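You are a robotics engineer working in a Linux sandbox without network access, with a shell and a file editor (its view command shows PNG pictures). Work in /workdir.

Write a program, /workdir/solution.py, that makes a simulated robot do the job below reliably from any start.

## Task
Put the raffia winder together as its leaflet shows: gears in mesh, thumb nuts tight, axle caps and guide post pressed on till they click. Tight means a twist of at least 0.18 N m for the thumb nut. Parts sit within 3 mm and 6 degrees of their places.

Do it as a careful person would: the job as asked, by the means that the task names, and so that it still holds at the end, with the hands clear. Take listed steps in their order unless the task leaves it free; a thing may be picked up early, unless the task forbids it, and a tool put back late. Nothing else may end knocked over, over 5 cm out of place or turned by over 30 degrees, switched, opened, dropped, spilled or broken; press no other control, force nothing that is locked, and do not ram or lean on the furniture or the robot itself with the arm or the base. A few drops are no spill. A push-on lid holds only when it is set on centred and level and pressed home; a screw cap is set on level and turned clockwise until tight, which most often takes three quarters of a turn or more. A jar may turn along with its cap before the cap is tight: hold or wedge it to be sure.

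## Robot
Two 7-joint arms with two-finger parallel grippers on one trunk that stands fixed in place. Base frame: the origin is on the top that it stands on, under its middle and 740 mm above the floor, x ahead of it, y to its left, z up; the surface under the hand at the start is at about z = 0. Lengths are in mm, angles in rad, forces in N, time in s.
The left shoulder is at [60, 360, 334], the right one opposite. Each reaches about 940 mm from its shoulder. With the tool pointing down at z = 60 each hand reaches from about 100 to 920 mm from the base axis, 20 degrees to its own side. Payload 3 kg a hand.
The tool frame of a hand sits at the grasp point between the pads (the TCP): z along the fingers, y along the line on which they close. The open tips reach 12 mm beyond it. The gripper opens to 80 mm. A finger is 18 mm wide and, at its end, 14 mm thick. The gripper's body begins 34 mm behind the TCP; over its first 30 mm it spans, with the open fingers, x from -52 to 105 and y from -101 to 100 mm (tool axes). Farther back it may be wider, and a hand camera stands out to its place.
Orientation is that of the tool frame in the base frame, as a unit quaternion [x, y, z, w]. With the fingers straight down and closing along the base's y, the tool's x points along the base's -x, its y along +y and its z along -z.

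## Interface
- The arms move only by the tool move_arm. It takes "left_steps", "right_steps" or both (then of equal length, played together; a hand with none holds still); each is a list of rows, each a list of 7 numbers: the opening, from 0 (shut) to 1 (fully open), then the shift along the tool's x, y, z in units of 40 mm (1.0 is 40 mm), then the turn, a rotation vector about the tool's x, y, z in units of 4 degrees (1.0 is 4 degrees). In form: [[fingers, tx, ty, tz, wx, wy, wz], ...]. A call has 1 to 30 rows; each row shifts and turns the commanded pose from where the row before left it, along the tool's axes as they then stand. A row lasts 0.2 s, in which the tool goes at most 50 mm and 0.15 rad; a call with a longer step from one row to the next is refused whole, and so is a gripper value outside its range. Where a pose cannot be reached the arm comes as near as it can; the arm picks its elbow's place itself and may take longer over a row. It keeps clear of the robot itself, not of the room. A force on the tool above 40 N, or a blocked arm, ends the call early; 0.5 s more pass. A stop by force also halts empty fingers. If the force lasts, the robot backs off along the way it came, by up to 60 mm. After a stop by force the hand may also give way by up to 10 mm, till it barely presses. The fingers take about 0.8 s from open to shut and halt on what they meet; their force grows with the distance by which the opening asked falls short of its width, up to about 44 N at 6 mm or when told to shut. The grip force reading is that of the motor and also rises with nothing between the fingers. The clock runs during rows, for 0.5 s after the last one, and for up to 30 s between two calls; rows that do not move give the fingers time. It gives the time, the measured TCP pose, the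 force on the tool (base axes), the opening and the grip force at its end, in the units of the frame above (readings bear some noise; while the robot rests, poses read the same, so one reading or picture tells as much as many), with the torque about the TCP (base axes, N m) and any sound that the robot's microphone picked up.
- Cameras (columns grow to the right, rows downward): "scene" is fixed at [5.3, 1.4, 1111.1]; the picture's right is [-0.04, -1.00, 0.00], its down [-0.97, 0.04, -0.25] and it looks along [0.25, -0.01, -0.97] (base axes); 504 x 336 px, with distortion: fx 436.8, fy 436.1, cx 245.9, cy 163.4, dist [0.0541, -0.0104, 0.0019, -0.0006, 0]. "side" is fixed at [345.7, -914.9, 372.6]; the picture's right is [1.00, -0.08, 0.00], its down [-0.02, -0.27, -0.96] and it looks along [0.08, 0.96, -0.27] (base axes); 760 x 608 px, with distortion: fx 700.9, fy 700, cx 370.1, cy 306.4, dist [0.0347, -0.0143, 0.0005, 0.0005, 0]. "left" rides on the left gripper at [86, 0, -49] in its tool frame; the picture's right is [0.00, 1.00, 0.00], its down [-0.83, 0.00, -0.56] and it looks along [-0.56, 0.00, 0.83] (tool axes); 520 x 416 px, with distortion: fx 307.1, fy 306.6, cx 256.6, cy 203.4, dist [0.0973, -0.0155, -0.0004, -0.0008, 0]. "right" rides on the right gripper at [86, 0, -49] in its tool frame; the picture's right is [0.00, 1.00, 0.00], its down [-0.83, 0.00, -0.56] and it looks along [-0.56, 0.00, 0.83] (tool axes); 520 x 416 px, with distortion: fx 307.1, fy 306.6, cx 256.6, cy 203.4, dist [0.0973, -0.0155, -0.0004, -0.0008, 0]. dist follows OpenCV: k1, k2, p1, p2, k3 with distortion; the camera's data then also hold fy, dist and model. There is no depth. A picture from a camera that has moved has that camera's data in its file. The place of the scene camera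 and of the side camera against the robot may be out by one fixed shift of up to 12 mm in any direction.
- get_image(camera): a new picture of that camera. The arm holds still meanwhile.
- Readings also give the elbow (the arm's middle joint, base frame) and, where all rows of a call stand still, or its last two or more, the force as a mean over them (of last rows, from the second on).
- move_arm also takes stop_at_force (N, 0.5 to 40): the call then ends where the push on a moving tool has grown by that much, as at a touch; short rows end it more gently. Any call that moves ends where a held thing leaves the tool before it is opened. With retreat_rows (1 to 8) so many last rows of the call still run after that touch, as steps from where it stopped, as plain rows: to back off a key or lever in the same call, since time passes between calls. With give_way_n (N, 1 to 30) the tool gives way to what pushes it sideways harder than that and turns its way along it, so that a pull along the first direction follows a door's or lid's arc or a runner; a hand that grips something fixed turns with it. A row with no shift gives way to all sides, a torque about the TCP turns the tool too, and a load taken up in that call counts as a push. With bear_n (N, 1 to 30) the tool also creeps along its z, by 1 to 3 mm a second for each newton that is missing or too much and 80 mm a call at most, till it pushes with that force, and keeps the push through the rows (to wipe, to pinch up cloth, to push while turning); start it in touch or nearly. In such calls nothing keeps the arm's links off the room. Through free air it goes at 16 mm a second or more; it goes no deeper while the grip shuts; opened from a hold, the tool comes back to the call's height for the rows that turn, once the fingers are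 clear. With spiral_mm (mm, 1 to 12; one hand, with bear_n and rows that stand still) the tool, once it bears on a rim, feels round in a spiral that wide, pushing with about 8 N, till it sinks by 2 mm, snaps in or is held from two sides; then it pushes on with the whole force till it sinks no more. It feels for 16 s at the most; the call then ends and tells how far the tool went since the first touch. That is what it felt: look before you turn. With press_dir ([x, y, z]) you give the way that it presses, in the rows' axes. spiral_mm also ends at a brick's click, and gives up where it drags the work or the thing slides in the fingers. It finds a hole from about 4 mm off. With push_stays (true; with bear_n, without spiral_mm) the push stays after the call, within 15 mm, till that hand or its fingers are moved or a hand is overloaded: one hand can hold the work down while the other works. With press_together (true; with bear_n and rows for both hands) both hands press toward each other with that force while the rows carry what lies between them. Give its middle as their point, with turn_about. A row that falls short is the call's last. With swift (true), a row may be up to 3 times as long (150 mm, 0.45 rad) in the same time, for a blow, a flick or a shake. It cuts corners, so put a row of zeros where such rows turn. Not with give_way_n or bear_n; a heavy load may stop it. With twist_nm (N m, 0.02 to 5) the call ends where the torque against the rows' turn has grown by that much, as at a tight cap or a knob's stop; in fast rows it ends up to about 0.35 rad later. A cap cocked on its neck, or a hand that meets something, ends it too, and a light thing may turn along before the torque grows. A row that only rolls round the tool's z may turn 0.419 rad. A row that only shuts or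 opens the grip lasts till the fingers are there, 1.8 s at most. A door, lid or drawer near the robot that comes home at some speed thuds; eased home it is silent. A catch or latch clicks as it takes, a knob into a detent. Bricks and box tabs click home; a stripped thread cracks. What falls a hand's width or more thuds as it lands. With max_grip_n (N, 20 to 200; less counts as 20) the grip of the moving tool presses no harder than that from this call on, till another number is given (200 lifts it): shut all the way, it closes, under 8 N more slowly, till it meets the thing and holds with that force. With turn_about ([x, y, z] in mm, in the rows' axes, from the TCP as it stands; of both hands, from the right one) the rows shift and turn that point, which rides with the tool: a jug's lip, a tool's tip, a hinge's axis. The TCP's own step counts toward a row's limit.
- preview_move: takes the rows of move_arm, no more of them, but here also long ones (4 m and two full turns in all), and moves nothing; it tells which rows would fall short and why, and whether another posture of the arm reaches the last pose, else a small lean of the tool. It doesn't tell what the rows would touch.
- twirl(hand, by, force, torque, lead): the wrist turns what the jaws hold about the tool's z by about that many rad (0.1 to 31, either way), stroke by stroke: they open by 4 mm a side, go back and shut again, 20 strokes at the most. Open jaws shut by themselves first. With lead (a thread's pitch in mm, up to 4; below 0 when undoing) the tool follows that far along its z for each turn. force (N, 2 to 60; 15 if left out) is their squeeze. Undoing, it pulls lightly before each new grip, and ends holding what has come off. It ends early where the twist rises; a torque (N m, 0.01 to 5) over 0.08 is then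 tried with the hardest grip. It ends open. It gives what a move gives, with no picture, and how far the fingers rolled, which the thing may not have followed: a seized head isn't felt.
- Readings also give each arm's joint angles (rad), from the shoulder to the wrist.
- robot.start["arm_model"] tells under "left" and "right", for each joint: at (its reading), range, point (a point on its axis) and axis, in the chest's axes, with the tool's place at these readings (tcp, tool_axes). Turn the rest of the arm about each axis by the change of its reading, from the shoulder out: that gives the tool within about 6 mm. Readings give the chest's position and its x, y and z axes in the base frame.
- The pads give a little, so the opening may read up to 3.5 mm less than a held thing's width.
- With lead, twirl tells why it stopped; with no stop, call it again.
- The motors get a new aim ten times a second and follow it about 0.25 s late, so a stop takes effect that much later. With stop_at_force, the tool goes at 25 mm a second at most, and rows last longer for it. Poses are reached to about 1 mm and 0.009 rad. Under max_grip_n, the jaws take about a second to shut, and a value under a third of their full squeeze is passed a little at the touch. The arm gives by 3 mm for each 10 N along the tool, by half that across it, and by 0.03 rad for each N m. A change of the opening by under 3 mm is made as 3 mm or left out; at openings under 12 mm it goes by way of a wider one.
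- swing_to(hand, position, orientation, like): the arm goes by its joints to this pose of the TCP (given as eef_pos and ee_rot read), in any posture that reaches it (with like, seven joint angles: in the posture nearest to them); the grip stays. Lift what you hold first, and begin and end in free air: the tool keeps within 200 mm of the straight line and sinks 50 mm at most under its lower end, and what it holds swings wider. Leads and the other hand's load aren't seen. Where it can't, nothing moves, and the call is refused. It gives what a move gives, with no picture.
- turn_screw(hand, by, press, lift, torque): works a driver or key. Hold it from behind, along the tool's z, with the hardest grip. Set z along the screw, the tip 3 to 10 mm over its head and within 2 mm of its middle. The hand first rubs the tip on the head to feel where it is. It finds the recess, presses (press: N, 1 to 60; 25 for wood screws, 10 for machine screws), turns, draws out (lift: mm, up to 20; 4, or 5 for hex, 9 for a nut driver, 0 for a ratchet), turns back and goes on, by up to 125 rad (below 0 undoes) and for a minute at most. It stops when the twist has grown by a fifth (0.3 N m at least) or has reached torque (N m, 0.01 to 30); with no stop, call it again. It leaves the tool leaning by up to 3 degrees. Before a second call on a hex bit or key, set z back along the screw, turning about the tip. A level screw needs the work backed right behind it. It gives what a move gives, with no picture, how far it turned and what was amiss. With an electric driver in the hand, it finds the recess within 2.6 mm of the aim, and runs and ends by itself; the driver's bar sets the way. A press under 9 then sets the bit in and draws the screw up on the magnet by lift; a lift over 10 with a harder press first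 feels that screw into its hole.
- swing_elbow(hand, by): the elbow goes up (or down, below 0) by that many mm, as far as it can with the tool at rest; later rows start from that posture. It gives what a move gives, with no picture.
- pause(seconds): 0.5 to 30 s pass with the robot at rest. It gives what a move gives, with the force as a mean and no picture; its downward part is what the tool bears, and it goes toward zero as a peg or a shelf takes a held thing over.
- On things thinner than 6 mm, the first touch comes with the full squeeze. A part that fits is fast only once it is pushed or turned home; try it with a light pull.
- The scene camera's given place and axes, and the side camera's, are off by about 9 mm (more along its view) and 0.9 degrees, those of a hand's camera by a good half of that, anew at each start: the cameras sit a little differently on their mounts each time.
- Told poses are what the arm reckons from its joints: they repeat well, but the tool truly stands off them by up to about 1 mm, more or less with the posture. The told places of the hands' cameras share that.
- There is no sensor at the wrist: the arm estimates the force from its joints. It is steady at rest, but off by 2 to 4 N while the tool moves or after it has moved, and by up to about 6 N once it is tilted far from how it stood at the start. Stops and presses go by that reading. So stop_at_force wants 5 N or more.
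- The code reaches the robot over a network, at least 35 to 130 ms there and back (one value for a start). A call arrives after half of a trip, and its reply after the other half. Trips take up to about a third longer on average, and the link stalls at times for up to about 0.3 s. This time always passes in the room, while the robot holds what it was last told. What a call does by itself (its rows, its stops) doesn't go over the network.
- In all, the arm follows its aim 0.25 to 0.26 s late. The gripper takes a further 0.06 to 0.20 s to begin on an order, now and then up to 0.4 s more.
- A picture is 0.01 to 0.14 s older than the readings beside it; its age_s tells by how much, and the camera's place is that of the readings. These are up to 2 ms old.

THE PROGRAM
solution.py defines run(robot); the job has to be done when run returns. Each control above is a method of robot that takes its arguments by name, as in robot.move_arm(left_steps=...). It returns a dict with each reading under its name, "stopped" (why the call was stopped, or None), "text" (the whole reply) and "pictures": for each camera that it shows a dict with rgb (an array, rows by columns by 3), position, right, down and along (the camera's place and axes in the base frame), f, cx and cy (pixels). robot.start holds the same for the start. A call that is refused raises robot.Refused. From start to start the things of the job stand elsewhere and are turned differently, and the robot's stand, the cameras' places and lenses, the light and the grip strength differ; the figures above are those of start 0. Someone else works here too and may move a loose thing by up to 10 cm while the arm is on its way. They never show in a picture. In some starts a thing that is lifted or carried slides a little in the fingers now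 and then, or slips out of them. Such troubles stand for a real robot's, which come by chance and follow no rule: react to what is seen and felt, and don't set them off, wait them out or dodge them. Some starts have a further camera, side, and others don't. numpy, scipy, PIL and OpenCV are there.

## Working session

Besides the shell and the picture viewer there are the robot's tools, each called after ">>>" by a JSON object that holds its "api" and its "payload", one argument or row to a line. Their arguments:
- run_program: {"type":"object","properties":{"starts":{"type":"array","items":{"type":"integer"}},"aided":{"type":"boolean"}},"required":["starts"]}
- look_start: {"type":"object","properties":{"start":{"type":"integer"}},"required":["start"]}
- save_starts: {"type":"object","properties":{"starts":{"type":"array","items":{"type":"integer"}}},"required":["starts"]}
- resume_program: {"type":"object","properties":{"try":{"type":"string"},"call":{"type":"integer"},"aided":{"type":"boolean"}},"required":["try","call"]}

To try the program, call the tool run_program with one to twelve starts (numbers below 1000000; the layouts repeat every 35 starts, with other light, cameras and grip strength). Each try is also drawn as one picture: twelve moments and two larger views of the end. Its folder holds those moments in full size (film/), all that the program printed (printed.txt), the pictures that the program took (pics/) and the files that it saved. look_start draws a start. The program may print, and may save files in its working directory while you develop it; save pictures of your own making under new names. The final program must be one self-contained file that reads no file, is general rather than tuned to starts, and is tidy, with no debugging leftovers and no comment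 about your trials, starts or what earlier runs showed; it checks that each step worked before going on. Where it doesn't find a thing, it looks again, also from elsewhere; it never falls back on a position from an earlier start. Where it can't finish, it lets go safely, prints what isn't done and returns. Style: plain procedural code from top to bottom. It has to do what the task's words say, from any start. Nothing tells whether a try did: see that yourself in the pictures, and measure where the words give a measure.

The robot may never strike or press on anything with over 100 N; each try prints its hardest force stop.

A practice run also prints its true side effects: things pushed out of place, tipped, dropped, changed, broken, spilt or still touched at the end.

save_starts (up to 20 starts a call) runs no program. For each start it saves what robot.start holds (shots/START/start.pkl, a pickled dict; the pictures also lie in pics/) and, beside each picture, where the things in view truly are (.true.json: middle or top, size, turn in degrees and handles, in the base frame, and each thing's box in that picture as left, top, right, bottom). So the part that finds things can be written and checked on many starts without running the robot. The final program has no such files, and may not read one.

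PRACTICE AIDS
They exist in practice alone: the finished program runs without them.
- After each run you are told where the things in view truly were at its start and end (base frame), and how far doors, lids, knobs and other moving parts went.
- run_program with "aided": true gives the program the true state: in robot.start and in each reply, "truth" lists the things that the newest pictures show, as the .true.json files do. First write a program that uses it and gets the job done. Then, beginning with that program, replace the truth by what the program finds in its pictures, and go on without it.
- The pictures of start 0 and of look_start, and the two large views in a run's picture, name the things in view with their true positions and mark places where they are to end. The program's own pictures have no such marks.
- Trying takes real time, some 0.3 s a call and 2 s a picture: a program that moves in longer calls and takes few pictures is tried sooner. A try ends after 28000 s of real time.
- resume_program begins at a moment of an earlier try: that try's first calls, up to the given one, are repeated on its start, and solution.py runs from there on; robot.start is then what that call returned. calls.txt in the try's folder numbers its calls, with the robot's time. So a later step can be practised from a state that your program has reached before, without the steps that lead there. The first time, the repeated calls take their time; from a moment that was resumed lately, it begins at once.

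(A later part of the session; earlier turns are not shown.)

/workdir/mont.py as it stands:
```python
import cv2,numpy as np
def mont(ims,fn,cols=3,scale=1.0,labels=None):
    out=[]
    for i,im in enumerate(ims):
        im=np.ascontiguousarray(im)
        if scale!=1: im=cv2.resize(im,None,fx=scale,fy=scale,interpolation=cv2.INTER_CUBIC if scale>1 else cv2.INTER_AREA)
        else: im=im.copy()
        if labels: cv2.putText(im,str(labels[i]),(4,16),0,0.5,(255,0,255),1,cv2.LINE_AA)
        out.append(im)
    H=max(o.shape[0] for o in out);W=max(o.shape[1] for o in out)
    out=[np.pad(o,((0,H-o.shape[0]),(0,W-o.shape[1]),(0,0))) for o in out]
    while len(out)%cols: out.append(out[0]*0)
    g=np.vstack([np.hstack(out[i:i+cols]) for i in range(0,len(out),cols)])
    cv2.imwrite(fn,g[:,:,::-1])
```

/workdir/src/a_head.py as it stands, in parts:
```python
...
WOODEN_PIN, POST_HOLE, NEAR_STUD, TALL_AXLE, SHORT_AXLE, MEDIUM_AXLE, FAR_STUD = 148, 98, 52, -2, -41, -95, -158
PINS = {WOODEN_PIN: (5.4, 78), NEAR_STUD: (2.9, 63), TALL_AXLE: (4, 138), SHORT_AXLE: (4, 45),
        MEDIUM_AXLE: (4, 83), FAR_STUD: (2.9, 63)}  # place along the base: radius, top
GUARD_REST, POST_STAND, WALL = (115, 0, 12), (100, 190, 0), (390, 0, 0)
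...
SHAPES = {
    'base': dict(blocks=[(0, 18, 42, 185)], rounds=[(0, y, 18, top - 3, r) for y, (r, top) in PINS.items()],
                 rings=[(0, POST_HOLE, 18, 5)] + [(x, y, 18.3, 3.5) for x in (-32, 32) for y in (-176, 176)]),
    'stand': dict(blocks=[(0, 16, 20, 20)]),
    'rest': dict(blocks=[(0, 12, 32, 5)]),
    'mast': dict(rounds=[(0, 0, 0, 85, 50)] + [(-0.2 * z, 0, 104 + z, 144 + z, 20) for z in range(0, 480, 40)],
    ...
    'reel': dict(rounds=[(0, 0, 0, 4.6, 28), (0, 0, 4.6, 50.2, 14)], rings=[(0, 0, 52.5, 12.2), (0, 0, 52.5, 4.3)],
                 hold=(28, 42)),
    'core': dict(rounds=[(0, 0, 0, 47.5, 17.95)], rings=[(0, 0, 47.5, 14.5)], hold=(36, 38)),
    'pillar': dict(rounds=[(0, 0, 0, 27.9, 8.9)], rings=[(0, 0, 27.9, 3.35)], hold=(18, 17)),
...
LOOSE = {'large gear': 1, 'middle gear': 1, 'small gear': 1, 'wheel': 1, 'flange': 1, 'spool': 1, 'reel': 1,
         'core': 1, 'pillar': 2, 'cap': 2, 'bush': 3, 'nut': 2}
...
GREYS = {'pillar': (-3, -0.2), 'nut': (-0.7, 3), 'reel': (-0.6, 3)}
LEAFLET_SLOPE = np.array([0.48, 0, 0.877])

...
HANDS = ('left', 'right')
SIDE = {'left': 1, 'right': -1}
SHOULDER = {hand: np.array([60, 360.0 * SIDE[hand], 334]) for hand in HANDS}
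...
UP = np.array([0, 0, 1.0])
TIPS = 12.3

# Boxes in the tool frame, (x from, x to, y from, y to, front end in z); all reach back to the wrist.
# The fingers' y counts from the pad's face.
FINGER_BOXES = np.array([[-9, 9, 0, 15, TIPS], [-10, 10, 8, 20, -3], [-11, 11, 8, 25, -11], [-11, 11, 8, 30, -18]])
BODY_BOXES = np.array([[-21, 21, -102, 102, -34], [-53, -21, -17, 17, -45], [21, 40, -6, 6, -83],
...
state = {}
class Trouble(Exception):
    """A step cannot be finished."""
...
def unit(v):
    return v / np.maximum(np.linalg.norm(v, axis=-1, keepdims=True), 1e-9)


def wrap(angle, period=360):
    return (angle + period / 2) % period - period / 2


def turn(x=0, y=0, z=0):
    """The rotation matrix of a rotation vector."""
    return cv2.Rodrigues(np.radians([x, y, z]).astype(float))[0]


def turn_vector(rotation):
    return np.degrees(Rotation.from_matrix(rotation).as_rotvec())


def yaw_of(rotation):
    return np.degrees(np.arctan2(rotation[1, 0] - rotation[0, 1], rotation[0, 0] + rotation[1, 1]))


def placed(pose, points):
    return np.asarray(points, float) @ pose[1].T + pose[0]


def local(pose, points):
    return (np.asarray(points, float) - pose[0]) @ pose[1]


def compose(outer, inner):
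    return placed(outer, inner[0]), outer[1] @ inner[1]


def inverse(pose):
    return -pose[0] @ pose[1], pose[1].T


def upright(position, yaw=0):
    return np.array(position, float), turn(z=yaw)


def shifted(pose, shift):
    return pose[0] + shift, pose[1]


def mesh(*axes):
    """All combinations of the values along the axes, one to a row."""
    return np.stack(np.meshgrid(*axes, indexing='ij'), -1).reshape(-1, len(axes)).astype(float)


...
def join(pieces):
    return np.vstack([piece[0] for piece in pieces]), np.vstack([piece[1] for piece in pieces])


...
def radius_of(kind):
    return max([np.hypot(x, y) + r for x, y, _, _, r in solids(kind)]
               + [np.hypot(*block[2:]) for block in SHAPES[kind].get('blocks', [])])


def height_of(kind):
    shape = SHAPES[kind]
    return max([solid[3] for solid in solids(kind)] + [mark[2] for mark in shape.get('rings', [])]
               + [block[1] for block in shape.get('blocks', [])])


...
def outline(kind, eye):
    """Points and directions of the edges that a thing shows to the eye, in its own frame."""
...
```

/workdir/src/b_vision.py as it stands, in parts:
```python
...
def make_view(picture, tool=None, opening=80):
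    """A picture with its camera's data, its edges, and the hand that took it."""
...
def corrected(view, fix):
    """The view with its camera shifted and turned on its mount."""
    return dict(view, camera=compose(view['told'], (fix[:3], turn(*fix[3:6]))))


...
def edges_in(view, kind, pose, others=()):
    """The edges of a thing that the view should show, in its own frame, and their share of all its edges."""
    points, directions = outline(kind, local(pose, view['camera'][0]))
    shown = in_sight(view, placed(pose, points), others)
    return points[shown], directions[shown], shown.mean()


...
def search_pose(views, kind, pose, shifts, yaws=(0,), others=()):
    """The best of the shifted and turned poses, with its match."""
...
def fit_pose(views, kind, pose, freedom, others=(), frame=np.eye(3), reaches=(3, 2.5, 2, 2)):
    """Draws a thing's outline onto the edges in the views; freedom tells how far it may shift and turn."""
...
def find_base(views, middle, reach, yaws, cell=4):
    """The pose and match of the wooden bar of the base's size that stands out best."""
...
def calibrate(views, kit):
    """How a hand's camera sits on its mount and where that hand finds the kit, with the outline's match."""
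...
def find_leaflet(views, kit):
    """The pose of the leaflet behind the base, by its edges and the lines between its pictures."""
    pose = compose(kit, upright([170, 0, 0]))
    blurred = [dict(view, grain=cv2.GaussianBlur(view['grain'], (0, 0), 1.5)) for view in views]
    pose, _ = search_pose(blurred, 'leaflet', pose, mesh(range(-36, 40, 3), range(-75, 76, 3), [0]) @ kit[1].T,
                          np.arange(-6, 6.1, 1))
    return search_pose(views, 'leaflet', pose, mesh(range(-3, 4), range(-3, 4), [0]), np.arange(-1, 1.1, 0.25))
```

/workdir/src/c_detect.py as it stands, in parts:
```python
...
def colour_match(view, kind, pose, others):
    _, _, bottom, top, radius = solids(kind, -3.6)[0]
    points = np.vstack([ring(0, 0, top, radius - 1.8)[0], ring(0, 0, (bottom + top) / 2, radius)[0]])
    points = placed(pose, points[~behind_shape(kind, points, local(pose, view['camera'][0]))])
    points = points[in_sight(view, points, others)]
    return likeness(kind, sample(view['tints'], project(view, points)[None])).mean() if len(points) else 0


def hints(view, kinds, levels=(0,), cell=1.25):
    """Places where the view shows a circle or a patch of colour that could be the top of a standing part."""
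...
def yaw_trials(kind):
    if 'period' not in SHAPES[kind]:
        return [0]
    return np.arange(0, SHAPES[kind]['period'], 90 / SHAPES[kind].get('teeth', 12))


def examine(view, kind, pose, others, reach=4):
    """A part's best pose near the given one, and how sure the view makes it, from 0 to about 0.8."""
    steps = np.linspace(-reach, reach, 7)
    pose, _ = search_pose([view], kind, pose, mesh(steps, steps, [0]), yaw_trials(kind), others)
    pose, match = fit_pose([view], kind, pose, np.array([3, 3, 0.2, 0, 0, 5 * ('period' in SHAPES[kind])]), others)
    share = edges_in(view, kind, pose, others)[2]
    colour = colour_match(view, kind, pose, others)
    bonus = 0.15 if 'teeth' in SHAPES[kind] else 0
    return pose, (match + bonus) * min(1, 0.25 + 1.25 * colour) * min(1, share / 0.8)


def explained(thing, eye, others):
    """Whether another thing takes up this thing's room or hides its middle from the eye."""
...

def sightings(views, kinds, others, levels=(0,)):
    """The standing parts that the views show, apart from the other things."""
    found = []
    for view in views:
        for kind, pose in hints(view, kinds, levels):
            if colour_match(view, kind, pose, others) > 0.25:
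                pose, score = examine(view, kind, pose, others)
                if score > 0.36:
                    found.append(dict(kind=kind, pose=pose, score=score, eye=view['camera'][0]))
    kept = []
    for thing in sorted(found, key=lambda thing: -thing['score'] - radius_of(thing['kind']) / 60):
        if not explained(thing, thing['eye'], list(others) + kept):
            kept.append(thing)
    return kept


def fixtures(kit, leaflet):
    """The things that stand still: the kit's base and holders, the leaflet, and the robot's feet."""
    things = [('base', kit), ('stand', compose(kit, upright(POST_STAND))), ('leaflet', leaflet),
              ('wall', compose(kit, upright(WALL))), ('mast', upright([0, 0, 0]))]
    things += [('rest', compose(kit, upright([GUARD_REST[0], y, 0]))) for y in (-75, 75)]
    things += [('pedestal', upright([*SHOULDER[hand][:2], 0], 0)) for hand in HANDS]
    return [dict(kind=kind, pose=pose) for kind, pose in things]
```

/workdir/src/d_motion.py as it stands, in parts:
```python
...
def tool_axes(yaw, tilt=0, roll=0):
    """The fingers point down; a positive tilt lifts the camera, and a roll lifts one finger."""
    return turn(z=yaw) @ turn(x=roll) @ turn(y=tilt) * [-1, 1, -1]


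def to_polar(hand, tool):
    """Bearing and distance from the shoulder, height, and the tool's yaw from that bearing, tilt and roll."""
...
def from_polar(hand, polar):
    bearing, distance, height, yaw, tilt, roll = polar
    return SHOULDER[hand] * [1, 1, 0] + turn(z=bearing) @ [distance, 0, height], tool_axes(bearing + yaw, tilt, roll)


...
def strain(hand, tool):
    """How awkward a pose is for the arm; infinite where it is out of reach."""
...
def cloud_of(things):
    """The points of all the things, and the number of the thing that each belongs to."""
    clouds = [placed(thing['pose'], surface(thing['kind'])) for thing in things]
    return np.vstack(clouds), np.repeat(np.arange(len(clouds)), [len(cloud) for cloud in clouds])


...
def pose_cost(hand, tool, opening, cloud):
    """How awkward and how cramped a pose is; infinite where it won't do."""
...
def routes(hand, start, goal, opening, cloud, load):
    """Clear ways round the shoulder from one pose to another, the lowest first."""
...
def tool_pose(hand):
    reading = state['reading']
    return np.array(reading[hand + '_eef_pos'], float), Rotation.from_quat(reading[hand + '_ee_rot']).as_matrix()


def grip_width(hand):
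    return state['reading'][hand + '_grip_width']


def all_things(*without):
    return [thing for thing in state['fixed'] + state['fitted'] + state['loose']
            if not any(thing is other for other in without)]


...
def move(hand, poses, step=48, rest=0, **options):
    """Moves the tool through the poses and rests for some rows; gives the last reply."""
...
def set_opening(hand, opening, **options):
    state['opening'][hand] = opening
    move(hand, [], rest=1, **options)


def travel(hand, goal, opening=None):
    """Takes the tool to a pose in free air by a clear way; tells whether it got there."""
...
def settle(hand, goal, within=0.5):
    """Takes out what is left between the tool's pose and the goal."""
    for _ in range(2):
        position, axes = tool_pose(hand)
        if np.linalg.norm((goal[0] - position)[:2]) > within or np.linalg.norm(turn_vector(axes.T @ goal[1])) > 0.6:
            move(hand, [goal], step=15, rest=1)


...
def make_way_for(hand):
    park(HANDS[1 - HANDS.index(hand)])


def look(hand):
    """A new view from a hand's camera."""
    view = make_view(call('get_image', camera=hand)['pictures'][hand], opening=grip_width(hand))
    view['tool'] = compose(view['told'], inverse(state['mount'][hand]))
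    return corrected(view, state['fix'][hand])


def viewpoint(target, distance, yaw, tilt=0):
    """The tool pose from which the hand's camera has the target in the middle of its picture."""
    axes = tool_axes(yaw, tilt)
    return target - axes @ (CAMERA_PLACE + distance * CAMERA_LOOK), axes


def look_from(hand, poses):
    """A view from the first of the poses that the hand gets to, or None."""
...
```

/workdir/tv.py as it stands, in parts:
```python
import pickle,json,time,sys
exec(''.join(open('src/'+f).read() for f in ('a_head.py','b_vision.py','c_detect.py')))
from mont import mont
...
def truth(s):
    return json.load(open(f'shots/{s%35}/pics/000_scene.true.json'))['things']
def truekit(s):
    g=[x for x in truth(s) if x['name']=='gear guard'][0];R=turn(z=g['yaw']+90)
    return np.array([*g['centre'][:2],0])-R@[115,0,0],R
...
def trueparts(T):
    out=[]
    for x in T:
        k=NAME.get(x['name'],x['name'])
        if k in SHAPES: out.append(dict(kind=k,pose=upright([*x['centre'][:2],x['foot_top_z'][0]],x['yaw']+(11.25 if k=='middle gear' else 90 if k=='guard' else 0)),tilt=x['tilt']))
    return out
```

```bash
cd /workdir && python - <<'E'
s=open('/workdir/src/a_head.py').read()
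s=s.replace("    'stand': dict(","    'wall': dict(blocks=[(0, 700, 1, 1000)]),\n    'stand': dict(")
s=s.replace("hold=(28, 42)","hold=(28, 44)").replace("hold=(36, 38)","hold=(36, 38)")
open('/workdir/src/a_head.py','w').write(s)
E
cat > src/e_map.py <<'E'


# ------------------------------------------------------------------------ keeping track of things

def loose(kind):
    """The loose parts of a kind that are known, the surest first and no more than there can be."""
    fitted = sum(part['kind'] == kind for part in state['fitted'])
    parts = sorted((part for part in state['loose'] if part['kind'] == kind), key=lambda part: -part['score'])
    return parts[:LOOSE.get(kind, 1) - fitted]


def missing(kind):
    held = [load for load in state['load'].values() if load]
    return LOOSE.get(kind, 1) - len(loose(kind)) - sum(part['kind'] == kind for part in state['fitted'] + held)


def forget(part):
    for name in ('loose', 'fitted'):
        state[name] = [other for other in state[name] if other is not part]
    state['last seen'][part['kind']] = part['pose'][0] * [1, 1, 0]


def on_free_table(part):
    """Whether a part stands in the kit's part of the table, and not on the base or the guard."""
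    x, y, _ = local(state['kit']['right'], part['pose'][0])
    return -400 < x < WALL[0] and abs(y) < 580 and not any(
        (np.abs(local(bar['pose'], part['pose'][0])[:2]) < SHAPES[bar['kind']]['blocks'][0][2:]).all()
        for bar in all_things() if bar['kind'] in ('base', 'guard'))


def take_in(view):
    """Brings the list of loose parts up to date with a view."""
    eye = view['camera'][0]
    for part in [part for part in state['loose'] if part['kind'] in LOOSE]:
        others = all_things(part)
        near = max(260, np.linalg.norm(part['eye'] - part['pose'][0]))
        if np.linalg.norm(eye - part['pose'][0]) < near and edges_in(view, part['kind'], part['pose'], others)[2] > 0.8:
            pose, score = examine(view, part['kind'], part['pose'], others)
            part.update(pose=pose, score=max(score, part['score']), eye=eye)
            if score < DOUBTFUL:
                forget(part)
    kinds = [kind for kind in LOOSE if loose(kind) or missing(kind)]
    state['loose'] += [part for part in sightings(view, kinds, all_things()) if on_free_table(part)]


def view_of(target, distance):
    """A view of a place on the table, by whichever hand gets there."""
    for hand in sorted(HANDS, key=lambda hand: np.linalg.norm(target - SHOULDER[hand])):
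        bearing = to_polar(hand, upright(target))[0]
        view = look_from(hand, [viewpoint(target, distance, bearing + yaw, tilt)
                                for yaw in (0, 40, -40, 80, -80) for tilt in (25, 40, 10, 55)])
        if view:
            return view
    return None


def search_for(kinds):
    """Looks round where the missing parts were last seen and then all over the table, till they are found."""
    grid = placed(state['kit']['right'], mesh([-250, -20, 210], [-400, -200, 0, 200, 400], [0]))
    last = [state['last seen'][kind] for kind in kinds if kind in state['last seen']]
    targets = [(place, 330) for place in last]
    while len(grid):
        nearest = np.linalg.norm(grid - (last or [targets[-1][0] if targets else grid[0]])[0], axis=1).argmin()
        targets.append((grid[nearest], 280))
        grid = np.delete(grid, nearest, 0)
    for target, distance in targets:
        if not any(missing(kind) > 0 or min([1] + [part['score'] for part in loose(kind)]) < SURE for kind in kinds):
            return
        view = view_of(target, distance)
        if view:
            take_in(view)


def set_kit(kit, leaflet):
    state['kit'] = dict.fromkeys(HANDS, kit)
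    state['fixed'] = fixtures(kit, leaflet)
    state['loose'] = [dict(kind=kind, pose=compose(kit, upright(place)), score=1)
                      for kind, place in (('guard', GUARD_REST), ('post', POST_STAND))]


def survey():
    """Finds the base and the leaflet, calibrates the hand cameras and lists the loose parts."""
    kit, _ = find_base([make_view(state['robot'].start['pictures']['scene'])], [380, 0], 400, range(-88, 90, 4))
    set_kit(kit, compose(kit, upright([150, 0, 0])))
    views = {hand: [look_from(hand, [from_polar(hand, [SIDE[hand] * bearing, distance, height, 0, 32, 0])
                                     for distance, height in ((370, 320), (330, 400))])
                    for bearing in (45, 5, -35, -70)] for hand in HANDS}
    wide = [view for hand in HANDS for view in views[hand] if view]
    kit, match = find_base(wide, kit[0], 60, yaw_of(kit[1]) + np.arange(-6, 7))
    if match < 0.4:
        raise Trouble('the base is not to be seen')
    set_kit(kit, find_leaflet(wide, kit))
    kits = {}
    for hand in HANDS[::-1]:
        state['fix'][hand], kits[hand], close = calibrate_hand(hand, kit)
        views[hand] = [corrected(view, state['fix'][hand]) for view in close + views[hand] if view]
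    wide = [view for hand in HANDS for view in views[hand]]
    set_kit(kits['right'], find_leaflet(wide, kits['right']))
    state['kit'] = kits
    for view in wide:
        take_in(view)
    search_for(list(LOOSE))


def calibrate_hand(hand, kit):
    """Looks at the base from several sides; gives the camera's fix, the kit's pose and the views."""
    views = []
    for yaw, along in ((-90, 0), (-45, -40), (0, -110), (0, 110), (45, 40), (90, 0)):
        poses = [viewpoint(placed(kit, [0, y, 30]), distance, yaw_of(kit[1]) + yaw, tilt)
                 for y in (along, along + 70 * SIDE[hand], along - 70 * SIDE[hand])
                 for distance, tilt in ((235, 0), (260, 12))]
        views.append(look_from(hand, poses))
    views = [view for view in views if view]
    fix, kit, match = calibrate(views, kit) if len(views) >= 3 else (None, None, 0)
    if match < 0.4:
        raise Trouble(f'the {hand} camera does not make out the base')
    return fix, kit, views
E
cat > src/f_parts.py <<'E'


# ------------------------------------------------------------------------------- handling one part

def opening_for(kind):
    return 80 if kind == 'guard' else min(SHAPES[kind]['hold'][0] + 14, 80)


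def grips_of(part, tilts):
    """Tool poses from which a part can be gripped, each with a cost."""
    height = SHAPES[part['kind']]['hold'][1]
    if part['kind'] == 'guard':
        for along, yaw, roll, off in mesh(range(-60, 61, 6), (90, -90), (0, 4, 8), (0, 7, 14)):
            tool = [-off, along, height + TIPS + 22 * np.sin(np.radians(roll))], turn(y=-roll) @ tool_axes(yaw)
            yield compose(part['pose'], tool), (along / 50) ** 2 + roll / 3 + off / 10
        return
    for tilt, yaw in mesh(tilts, range(0, 360, 15)):
        axes, middle = tool_axes(yaw, tilt), np.array([-5 * np.sin(np.radians(tilt)), 0, 8])
        lowest = min(axes[2] @ ([x, 0, TIPS] - middle) for x in (-9, 9))
        yield (part['pose'][0] + (height - lowest) * UP - axes @ middle, axes), (tilt / 22) ** 2


def grip_between(tool, part):
    """The part's pose in the tool's frame once the fingers have centred it."""
    position, axes = compose(inverse(tool), part['pose'])
    return position * [1, 0, 1], axes


def backed_off(tool, distance=60):
    return shifted(tool, distance * unit(UP - tool[1][:, 2]))


def tool_at(seat, grip, pin_top):
    """The tool's pose for a part on its seat, or as near to it as the palm comes over the pin."""
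    tool = compose(seat, inverse(grip))
    return shifted(tool, UP * max(0, pin_top - PALM_ROOM - tool[0][2]))


def seat_options(hand, kind, grip, job, cloud, known):
    """The job's seats that this grip reaches, with their costs, the cheapest first."""
    options = []
    for seat in job['seats']:
        tool = tool_at(seat, grip, job['pin top'])
        key = hand, *np.round(tool[0]), *np.round(tool[1].flat, 2)
        if key not in known:
            known[key] = pose_cost(hand, tool, opening_for(kind) - 4, cloud)
            known[key] += sum(pose_cost(hand, (tool[0], turn(z=swing) @ tool[1]), opening_for(kind), cloud) / 4
                              for swing in job.get('swing', ()))
        options.append((known[key], seat))
    return sorted((option for option in options if option[0] < np.inf), key=lambda option: option[0])


def grip_options(part, tilts, without=()):
    """The hands and tool poses that can take a part, with their costs, the cheapest first."""
    cloud, options = cloud_of(all_things(*without)), []
    for tool, cost in grips_of(part, tilts):
        for hand in HANDS:
            tried = any(hand == other and np.linalg.norm(pose[0] - tool[0]) < 12
                        and np.linalg.norm(turn_vector(pose[1].T @ tool[1])) < 20 for other, pose in state['no good'])
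            if not tried and strain(hand, backed_off(tool)) < np.inf:
                options.append((cost + pose_cost(hand, tool, opening_for(part['kind']), cloud), hand, tool))
    return sorted((option for option in options if option[0] < np.inf), key=lambda option: option[0])


def direct_plan(part, job, without=()):
    """The cost, hand and tool pose of the best grip that takes a part straight to its seat."""
    cloud, known, best = cloud_of(all_things(part, *without)), {}, (np.inf, None, None)
    for cost, hand, tool in grip_options(part, job['tilts'], without):
        cost += 0.4 * state['parked'][hand]
        if cost < best[0]:
            seats = seat_options(hand, part['kind'], grip_between(tool, part), job, cloud, known)
            if seats and cost + seats[0][0] < best[0]:
                best = cost + seats[0][0], hand, tool
    return best


def pick_up(part, hand, tool):
    """Looks at a part from nearby, grips it and lifts it; tells whether it is in the hand."""
    kind, before = part['kind'], part['pose']
    make_way_for(hand)
    if not travel(hand, backed_off(tool), opening_for(kind)):
        state['no good'].append((hand, tool))
        return False
    view = look(hand)
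    take_in(view)
    if kind not in LOOSE:
        part['pose'], match = fit_pose([view], kind, before, np.array([2, 2, 0.2, 0, 0, 1]), all_things(part))
    tool = shifted(tool, part['pose'][0] - before[0])
    if all(other is not part for other in state['loose']) or pose_cost(
            hand, tool, opening_for(kind), cloud_of(all_things())) == np.inf:
        return False
    reply = move(hand, [backed_off(tool, 40), tool], step=5, rest=1, stop_at_force=10)
    if not reply['stopped'] or np.linalg.norm(tool_pose(hand)[0] - tool[0]) < 2:
        set_opening(hand, 0, max_grip_n=20 if kind in SOFT else 200)
        if -5 < grip_width(hand) - SHAPES[kind]['hold'][0] < 2:
            forget(part)
            state['load'][hand] = dict(kind=kind, grip=grip_between(tool_pose(hand), part))
        else:
            set_opening(hand, opening_for(kind))
    move(hand, [backed_off(tool)], step=20)
    return bool(state['load'][hand])


def check_grip(hand, view):
    """Finds the held part between the fingers; gives the match of its outline."""
    load, tool = state['load'][hand], view['tool']
    kind, pose = load['kind'], compose(tool, load['grip'])
    freedom = np.array([1.5, 0.3, 1.5, 0.3, 1.5, 3 * ('period' in SHAPES[kind])])
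    pose, match = fit_pose([view], kind, pose, freedom, frame=tool[1])
    load['grip'] = compose(inverse(tool), pose)
    return match


def let_go(hand, clear_of):
    """Opens the fingers and lifts them above the given height; gives the part as it was left."""
    load = state['load'][hand]
    part = dict(kind=load['kind'], pose=compose(tool_pose(hand), load['grip']), score=1, eye=tool_pose(hand)[0])
    state['load'][hand] = None
    set_opening(hand, opening_for(part['kind']) - 4)
    tool = tool_pose(hand)
    move(hand, [shifted(tool, UP * max(45, clear_of + 30 - tool[0][2]))], step=20, rest=1)
    return part


def free_spots(part, near):
    """Places on the table with room round them for a part, the best first."""
    spots = mesh(range(120, 561, 20), range(-500, 501, 20), [0])
    room = cdist(spots[:, :2], cloud_of(all_things(part))[0][:, :2]).min(1) - radius_of(part['kind'])
    costs = np.linalg.norm(spots - near, axis=1) / 100 + (60 / np.maximum(room, 1)) ** 2
    return [spots[i] for i in np.argsort(costs) if room[i] > 25 and on_free_table(dict(pose=upright(spots[i])))]


def spot_job(spot):
    return dict(seats=[upright(spot, yaw) for yaw in range(0, 360, 15)], **{'pin top': 0})


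def spot_for(part, hand, grip, suits):
    """A free place where this grip can stand the part and which suits what is to come."""
    cloud, tried = cloud_of(all_things(part)), []
    for spot in free_spots(part, part['pose'][0]):
        if len(tried) < 25 and all(np.linalg.norm(spot - other) > 45 for other in tried):
            options = seat_options(hand, part['kind'], grip, spot_job(spot), cloud, {})
            if options and options[0][0] < 3:
                tried.append(spot)
                if suits(dict(part, pose=options[0][1])):
                    return spot
    return None


def set_down(hand, spot):
    """Stands the held part on a free place of the table."""
    load = state['load'][hand]
    for _, seat in seat_options(hand, load['kind'], load['grip'], spot_job(spot), cloud_of(all_things()), {})[:4]:
        if travel(hand, shifted(tool_at(seat, load['grip'], 0), 30 * UP)):
            check_grip(hand, look(hand))
            move(hand, [shifted(tool_at(seat, load['grip'], 0), -2 * UP)], step=4, stop_at_force=7)
            part = let_go(hand, height_of(load['kind']))
            state['loose'].append(dict(part, pose=upright(part['pose'][0] * [1, 1, 0], yaw_of(part['pose'][1]))))
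            return
    raise Trouble(f'the {load["kind"]} cannot be set down')


def move_aside(part, suits):
    """Takes a part to a place that suits; tells whether a way to do so was found."""
    for _, hand, tool in grip_options(part, ALL_TILTS)[:12:4]:
        spot = spot_for(part, hand, grip_between(tool, part), suits)
        if spot is not None:
            if pick_up(part, hand, tool):
                set_down(hand, spot)
            return True
    return False


def fetch(kind, job):
    """Gets a part into a hand in a grip that suits its seat, if need be by way of the table; gives the hand."""
    for _ in range(10):
        if not loose(kind):
            search_for([kind])
        if not loose(kind):
            raise Trouble(f'no {kind} is to be seen')
        plans = [(*direct_plan(part, job), part) for part in loose(kind)]
        cost, hand, tool, part = min(plans, key=lambda plan: plan[0])
        if cost > GOOD_PLAN and kind in LOOSE:
            bound = min(cost - 2, 2 * GOOD_PLAN)
            if any(move_aside(part, lambda moved: direct_plan(moved, job, [part])[0] < bound) for part in loose(kind)):
                continue
        if cost == np.inf:
            raise Trouble(f'the {kind} cannot be gripped')
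        if pick_up(part, hand, tool):
            return hand
    raise Trouble(f'the {kind} does not stay in the fingers')
E
cat > src/g_steps.py <<'E'


# ------------------------------------------------------------------------------ fitting the parts

def job_for(place, height, yaws=range(0, 360, 15), along=None, **more):
    """Where a part is to sit: on the pin at this place of the base, its underside at this height."""
    seats = [compose(state['kit']['right'], upright([0, place if along is None else along, height], yaw)) for yaw in yaws]
    return {'seats': seats, 'pin top': PINS.get(place, (0, 18))[1], 'tilts': (0, 12, 25), **more}


def bring_over(hand, job):
    """Takes the held part to just above its pin and measures part and base there; gives the seat."""
    load = state['load'][hand]
    for _, seat in seat_options(hand, load['kind'], load['grip'], job, cloud_of(all_things()), {})[:5]:
        seat = compose(state['kit'][hand], compose(inverse(state['kit']['right']), seat))
        lift = UP * (job.get('entry', job['pin top']) + 14 - seat[0][2])
        if travel(hand, compose(shifted(seat, lift), inverse(load['grip']))):
            view = look(hand)
            match = check_grip(hand, view)
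            others = state['fitted'] + state['loose'] + [dict(kind=load['kind'], pose=compose(view['tool'], load['grip']))]
            kit, base_match = fit_pose([view], 'base', state['kit'][hand], np.array([0.5, 0.5, 0.2, 0, 0, 0.1]), others)
            return compose(kit, compose(inverse(state['kit'][hand]), seat))
    raise Trouble(f'the {load["kind"]} cannot be taken to its place')


def underside(hand):
    return placed(tool_pose(hand), state['load'][hand]['grip'][0])[2]


def lower(hand, seat, job):
    """Feels the held part down its pin, stepping aside on the pin's tip and turning on teeth or a square."""
    grip, entry = state['load'][hand]['grip'], job.get('entry', job['pin top'])
    across = unit(np.cross(UP, tool_pose(hand)[1][:, 1]))
    asides = [turn(z=angle) @ across * size for size in (1.6, 3.2) for angle in (0, 180, 90, 270, 45, 225, 135, 315)]
    twists = list(job.get('twists', ()))
    aim, start = seat, entry + 4
    while True:
        above = compose(shifted(aim, UP * (start - aim[0][2])), inverse(grip))
        goal = tool_at(shifted(aim, -1.5 * UP), grip, job['pin top'])
        move(hand, [shifted(tool_pose(hand), UP * (above[0][2] - tool_pose(hand)[0][2])), above], step=12, rest=1)
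        if start > entry:
            settle(hand, above)
        move(hand, [goal], step=3, stop_at_force=12)
        if tool_pose(hand)[0][2] < goal[0][2] + 4.5:
            return
        if underside(hand) > entry - 5 and asides:
            aim, start = shifted(seat, asides.pop(0)), entry + 3
        elif underside(hand) <= entry - 5 and twists:
            centre = placed(tool_pose(hand), grip[0]) * [1, 1, 0] + seat[0] * UP
            aim, start = (centre, turn(z=twists.pop(0)) @ seat[1]), underside(hand) + 3
        else:
            move(hand, [compose(shifted(aim, UP * (entry + 14 - aim[0][2])), inverse(grip))], step=10)
            raise Trouble(f'the {state["load"][hand]["kind"]} does not go down its pin')


def confirm(hand, part, seat):
    """Looks whether a part sits on its seat, and lists it as fitted if so."""
    kind, view = part['kind'], look(hand)
    pose, _ = search_pose([view], kind, upright(seat[0], yaw_of(part['pose'][1])), mesh([0], [0], range(-3, 16)),
                          yaw_trials(kind) if 'teeth' in SHAPES[kind] else [0], all_things())
    pose, match = fit_pose([view], kind, pose, np.array([0.4, 0.4, 2, 0, 0, 4 * ('period' in SHAPES[kind])]), all_things())
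    state['fitted'].append(dict(kind=kind, pose=pose))
    return True


def fit(kind, job):
    hand = fetch(kind, job)
    seat = bring_over(hand, job)
    lower(hand, seat, job)
    if 'finish' in job:
        job['finish'](hand, seat)
    part = let_go(hand, max(job['pin top'], seat[0][2] + height_of(kind)))
    confirm(hand, part, seat)


def yaw_on_base(kind):
    part = next(part for part in state['fitted'] if part['kind'] == kind)
    return yaw_of(state['kit']['right'][1].T @ part['pose'][1])


def meshing_yaws(kind, neighbour):
    """The yaws at which a gear's gaps take the teeth of the gear before it."""
    own, other = (360 / SHAPES[gear]['teeth'] for gear in (kind, neighbour))
    phase = (yaw_on_base(neighbour) + 90) / other
    return 90 + (0.5 - phase + np.arange(SHAPES[kind]['teeth'])) * own


def job_of(kind, place):
    if kind == 'bush':
        return job_for(place, 18)
    if kind == 'small gear':
        return job_for(place, 28)
    if kind == 'middle gear':
        return job_for(place, 28, meshing_yaws(kind, 'small gear'), twists=(2.5, -2.5, 5, -5, 7.5, -7.5, 10, -10))
    if kind == 'large gear':
        yaws = [yaw for yaw in meshing_yaws(kind, 'middle gear') if abs(wrap(yaw, 90)) <= 9]
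        return job_for(place, 28, yaws, twists=(2, -2, 4, -4, 6, -6, 8, -8))
    if kind == 'pillar':
        return job_for(place, 18)
    if kind == 'guard':
        return job_for(place, 47, [0], along=-53, entry=138, **{'pin top': 0})
    if kind == 'nut':
        return job_for(place, 60, tilts=(0,), swing=(-30, 30))
    if kind == 'reel':
        return job_for(place, 53)
    if kind == 'wheel':
        return job_for(place, 53, [-90 + wrap(yaw_on_base('large gear'), 90)], twists=(2, -2, 4, -4, 6, -6))
    if kind == 'core':
        return job_for(place, 57.6)
    if kind == 'flange':
        return job_for(place, 106)
    if kind == 'cap':
        return job_for(place, PINS[place][1] - 12, tilts=(0,))
    if kind == 'spool':
        return job_for(place, 18)
    return job_for(place, 2, tilts=(0,))


STEPS = [('bush', TALL_AXLE), ('bush', SHORT_AXLE), ('bush', MEDIUM_AXLE), ('small gear', TALL_AXLE),
         ('middle gear', SHORT_AXLE), ('large gear', MEDIUM_AXLE), ('pillar', NEAR_STUD), ('pillar', FAR_STUD),
         ('guard', TALL_AXLE), ('nut', NEAR_STUD), ('nut', FAR_STUD), ('reel', TALL_AXLE), ('wheel', MEDIUM_AXLE),
         ('core', TALL_AXLE), ('flange', TALL_AXLE), ('cap', TALL_AXLE), ('cap', MEDIUM_AXLE), ('spool', WOODEN_PIN),
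         ('post', POST_HOLE)]


def begin(robot):
    state.clear()
    state.update({'robot': robot, 'reading': robot.start, 'fitted': [], 'last seen': {}, 'no good': [], 'mount': {},
                  'fix': dict.fromkeys(HANDS, np.zeros(6)), 'opening': dict.fromkeys(HANDS, 80),
                  'load': dict.fromkeys(HANDS), 'parked': dict.fromkeys(HANDS, False)})
    for hand in HANDS:
        state['mount'][hand] = compose(inverse(tool_pose(hand)), make_view(robot.start['pictures'][hand])['told'])


def run(robot):
    begin(robot)
    survey()
    for kind, place in STEPS:
        fit(kind, job_of(kind, place))
E
python - <<'E'
s=open('/workdir/src/a_head.py').read()
s=s.replace("LEAFLET_SLOPE =","SOFT = ('core', 'spool')\nDOUBTFUL, SURE = 0.4, 0.5  # scores of a sighting\nLEAFLET_SLOPE =")
s=s.replace("TIPS = 12.3\n","TIPS = 12.3\nPALM_ROOM = 28  # how far a pin may stand up between the fingers, from the TCP\nALL_TILTS = (-15, 0, 12, 25, 35, 45)\nGOOD_PLAN = 4\n")
open('/workdir/src/a_head.py','w').write(s)
s=open('/workdir/src/c_detect.py').read()
old=s[s.index("def sightings"):s.index("def fixtures")]
new='''def sightings(view, kinds, others, levels=(0,)):
    """The standing parts that a view shows, apart from the other things."""
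    eye, found, kept = view['camera'][0], [], []
    for kind, pose in hints(view, kinds, levels):
        if not explained(dict(kind=kind, pose=pose), eye, others) and colour_match(view, kind, pose, others) > 0.25:
            pose, score = examine(view, kind, pose, others)
            if score > DOUBTFUL:
                found.append(dict(kind=kind, pose=pose, score=score, eye=eye))
    for thing in sorted(found, key=lambda thing: -thing['score'] - radius_of(thing['kind']) / 60):
        if not explained(thing, eye, others + kept):
            kept.append(thing)
    return kept


'''
s=s.replace(old,new)
s=s.replace("bonus = 0.15 if 'teeth' in SHAPES[kind] else 0","bonus = 0.1 + 1.2 / SHAPES[kind]['teeth'] if 'teeth' in SHAPES[kind] else 0")
open('/workdir/src/c_detect.py','w').write(s)
s=open('/workdir/src/b_vision.py').read()
s=s.replace("np.arange(-1, 1.1, 0.25))\n","np.arange(-1, 1.1, 0.25))[0]\n")
open('/workdir/src/b_vision.py','w').write(s)
s=open('/workdir/tv.py').read()
s=s.replace("for f in ('a_head.py','b_vision.py','c_detect.py')))","for f in sorted(os.listdir('src')) if f.endswith('.py')))").replace("import pickle,","import os,pickle,")
open('/workdir/tv.py','w').write(s)
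E
cat > sim.py <<'E'
# offline planner check on the true layouts
from tv import *
def setup(s):
    k=truekit(s)
    state.clear()
    state.update({'fitted': [], 'last seen': {}, 'no good': [],'load': dict.fromkeys(HANDS), 'parked': dict.fromkeys(HANDS, False)})
    set_kit(k,compose(k,upright([float(os.environ.get('LX',170)),0,0])))
    P=[dict(p,score=1,eye=UP) for p in trueparts(truth(s)) if p['kind']!='guard']
    state['loose']+=P
def describe(h,t): 
    c=to_polar(h,t);return f'{h[0]} r{c[1]:.0f} y{c[3]:.0f} t{c[4]:.0f} ro{c[5]:.0f}'
def simulate(s,verbose=False):
    setup(s);out=[];t0=time.time();cur={}
    for kind,place in STEPS:
        if not loose(kind):
            if verbose: print(kind,'absent')
            if 'gear' in kind: state['fitted'].append(dict(kind=kind,pose=job_for(place,28)['seats'][0]))
            continue
        job=job_of(kind,place);note=''
        for it in range(3):
            plans=[(*direct_plan(p,job),p) for p in loose(kind)]
            cost,hand,tool,part=min(plans,key=lambda p:p[0])
            if cost>GOOD_PLAN and kind in LOOSE:
                bound=min(cost-2,2*GOOD_PLAN);done=False
                for part2 in loose(kind):
                    for c,h,t in grip_options(part2,ALL_TILTS)[:12:4]:
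                        spot=spot_for(part2,h,grip_between(t,part2),lambda m:direct_plan(m,job,[part2])[0]<bound)
                        if spot is not None:
                            note+=f' via[{cost:.1f} {describe(h,t)} c{c:.1f} d{np.linalg.norm(spot-part2["pose"][0]):.0f}]';part2['pose']=upright(spot,yaw_of(part2['pose'][1]));done=True;break
                    if done:break
                if done: continue
            break
        if cost==np.inf:
            out.append(f'{kind} FAIL {part["pose"][0][:2].round()} {note}');forget(part);state['fitted'].append(dict(kind=kind,pose=job['seats'][0]));continue
        grip=grip_between(tool,part);forget(part)
        c,seat=seat_options(hand,kind,grip,job,cloud_of(all_things()),{})[0]
        load=dict(kind=kind,grip=grip);cl=cloud_of(all_things())
        goal=compose(shifted(seat,UP*(job.get('entry',job['pin top'])+14-seat[0][2])),inverse(grip))
        way=next(routes(hand,backed_off(tool),goal,SHAPES[kind]['hold'][0],cl,load),None)
        line_=f'{kind} {cost:.1f} {describe(hand,tool)} -> {describe(hand,tool_at(seat,grip,job["pin top"]))} c{c:.1f}'+(f' rows {len(way)} H {max(p[0][2] for p in way):.0f}' if way else ' NOROUTE')+note
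        if verbose or cost>GOOD_PLAN or not way: out.append(line_)
        elif note: out.append(kind+note)
        state['fitted'].append(dict(kind=kind,pose=seat))
    print(s,f'{time.time()-t0:.0f}s',('\n   ' if verbose else ' | ').join(out),flush=True)
if __name__=='__main__':
    for s in sys.argv[2:]: simulate(int(s),sys.argv[1]=='v')
E
export OMP_NUM_THREADS=1 OPENBLAS_NUM_THREADS=1; python sim.py v 0
```

```text
cap absent
cap absent
0 6s bush 1.7 l r575 y13 t0 ro0 -> l r440 y6 t0 ro0 c0.9 rows 13 H 166
   bush 1.9 l r288 y-0 t12 ro0 -> l r468 y-8 t12 ro0 c0.8 NOROUTE
   bush 2.0 l r699 y-21 t0 ro0 -> l r508 y3 t0 ro0 c0.9 rows 11 H 111
   small gear 2.3 l r737 y-88 t0 ro0 -> l r440 y-1 t0 ro0 c0.9 rows 21 H 178
   middle gear 2.7 r r315 y3 t12 ro0 -> r r502 y184 t12 ro0 c1.7 NOROUTE
   large gear 1.7 r r438 y16 t0 ro0 -> r r463 y21 t0 ro0 c1.0 rows 13 H 123
   pillar 1.7 r r582 y53 t0 ro0 -> r r577 y58 t0 ro0 c0.6 rows 10 H 106
   pillar 1.5 r r679 y74 t0 ro0 -> r r421 y44 t0 ro0 c0.4 rows 24 H 130 via[4.5 r r672 y55 t-15 ro0 c1.6 d42]
   guard 11.1 r r573 y48 t-0 ro-4 -> r r462 y44 t-0 ro-4 c0.4 rows 8 H 167
   nut 1.2 r r355 y40 t0 ro0 -> r r577 y13 t0 ro0 c0.6 NOROUTE
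   nut 1.0 l r337 y12 t0 ro0 -> l r558 y-18 t0 ro0 c0.3 NOROUTE
   reel 1.7 l r428 y-43 t0 ro0 -> l r440 y-8 t0 ro0 c0.9 rows 12 H 208
   wheel 2.2 r r330 y-24 t0 ro0 -> r r463 y76 t0 ro0 c0.4 NOROUTE
   core 2.4 r r581 y17 t0 ro0 -> r r533 y1 t0 ro0 c1.3 NOROUTE
   flange 1.1 r r546 y32 t0 ro0 -> r r533 y-1 t0 ro0 c0.3 rows 12 H 171
   spool 2.7 r r805 y134 t12 ro0 -> r r659 y-14 t12 ro0 c0.6 rows 28 H 170 via[inf l r142 y-1 t45 ro0 c4.9 d82]
   post 0.9 l r438 y-1 t0 ro0 -> l r380 y-29 t0 ro0 c0.2 rows 17 H 153
```

```bash
cd /workdir && cat > q.py <<'E'
import sim
from sim import *
import tv
og=tv.gaps
def g(hand,tool,opening,cloud,below=1,load=None):
    r=og(hand,tool,opening,cloud,below,load)
    if load and r.min()<=below:
        T=all_things();i=r.argmin();print('  blocked',load['kind'],to_polar(hand,tool).round(),below,r.min().round(1),T[i]['kind'] if i<len(T) else 'table')
    return r
tv.gaps=g
simulate(0,True)
E
export OMP_NUM_THREADS=1 OPENBLAS_NUM_THREADS=1; python q.py | head -30
```

```text
  blocked bush [-19. 367.  82.  -4.  12.   0.] 15 3.5 base
  blocked bush [  0. 430.  82.  -0.  12.   0.] 15 14.2 reel
  blocked bush [-19. 340.  82.  -4.  12.   0.] 15 5.4 base
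  blocked bush [  0. 294. 112.  -0.  12.   0.] 5.5 -9.7 pedestal
  blocked bush [  0. 294. 112.  -0.  12.   0.] 5.5 -9.7 pedestal
  blocked bush [  0. 294. 112.  -0.  12.   0.] 5.5 -9.7 pedestal
  blocked bush [  0. 294. 113.  -0.  12.   0.] 5.5 -10.8 pedestal
  blocked bush [  0. 294. 113.  -0.  12.   0.] 5.5 -10.8 pedestal
  blocked bush [  0. 294. 113.  -0.  12.   0.] 5.5 -10.8 pedestal
  blocked bush [  0. 294.  98.  -0.  12.   0.] 2.5 1.7 pedestal
  blocked bush [  0. 294.  98.  -0.  12.   0.] 2.5 1.7 pedestal
  blocked bush [  0. 294.  98.  -0.  12.   0.] 2.5 1.7 pedestal
  blocked bush [  0. 294. 116.  -0.  12.   0.] 5.5 -13.2 pedestal
  blocked bush [  0. 294. 116.  -0.  12.   0.] 5.5 -13.2 pedestal
  blocked bush [  0. 294. 116.  -0.  12.   0.] 5.5 -13.2 pedestal
  blocked bush [  0. 294.  98.  -0.  12.   0.] 2.5 1.9 pedestal
  blocked bush [  0. 294.  98.  -0.  12.   0.] 2.5 1.9 pedestal
  blocked bush [  0. 294.  98.  -0.  12.   0.] 2.5 1.9 pedestal
  blocked bush [  0. 294.  97.  -0.  12.   0.] 2.5 2.4 pedestal
  blocked bush [  0. 294.  97.  -0.  12.   0.] 2.5 2.4 pedestal
  blocked bush [  0. 294.  97.  -0.  12.   0.] 2.5 2.4 pedestal
  blocked middle gear [ 34. 447.  90. 129.  12.   0.] 15 14.1 base
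  blocked middle gear [ 33. 430.  90. 126.  12.   0.] 15 12.3 base
  blocked middle gear [ -3. 321. 130.   3.  12.   0.] 5.5 2.6 pedestal
  blocked middle gear [ -3. 321. 130.   3.  12.   0.] 5.5 2.6 pedestal
  blocked middle gear [ -3. 321. 128.   3.  12.   0.] 5.5 4.1 pedestal
  blocked middle gear [ -3. 321. 128.   3.  12.   0.] 5.5 4.1 pedestal
  blocked middle gear [ -3. 321. 127.   3.  12.   0.] 5.5 4.6 pedestal
  blocked middle gear [ -3. 321. 127.   3.  12.   0.] 5.5 4.6 pedestal
  blocked middle gear [ -3. 321. 129.   3.  12.   0.] 5.5 3.3 pedestal
```

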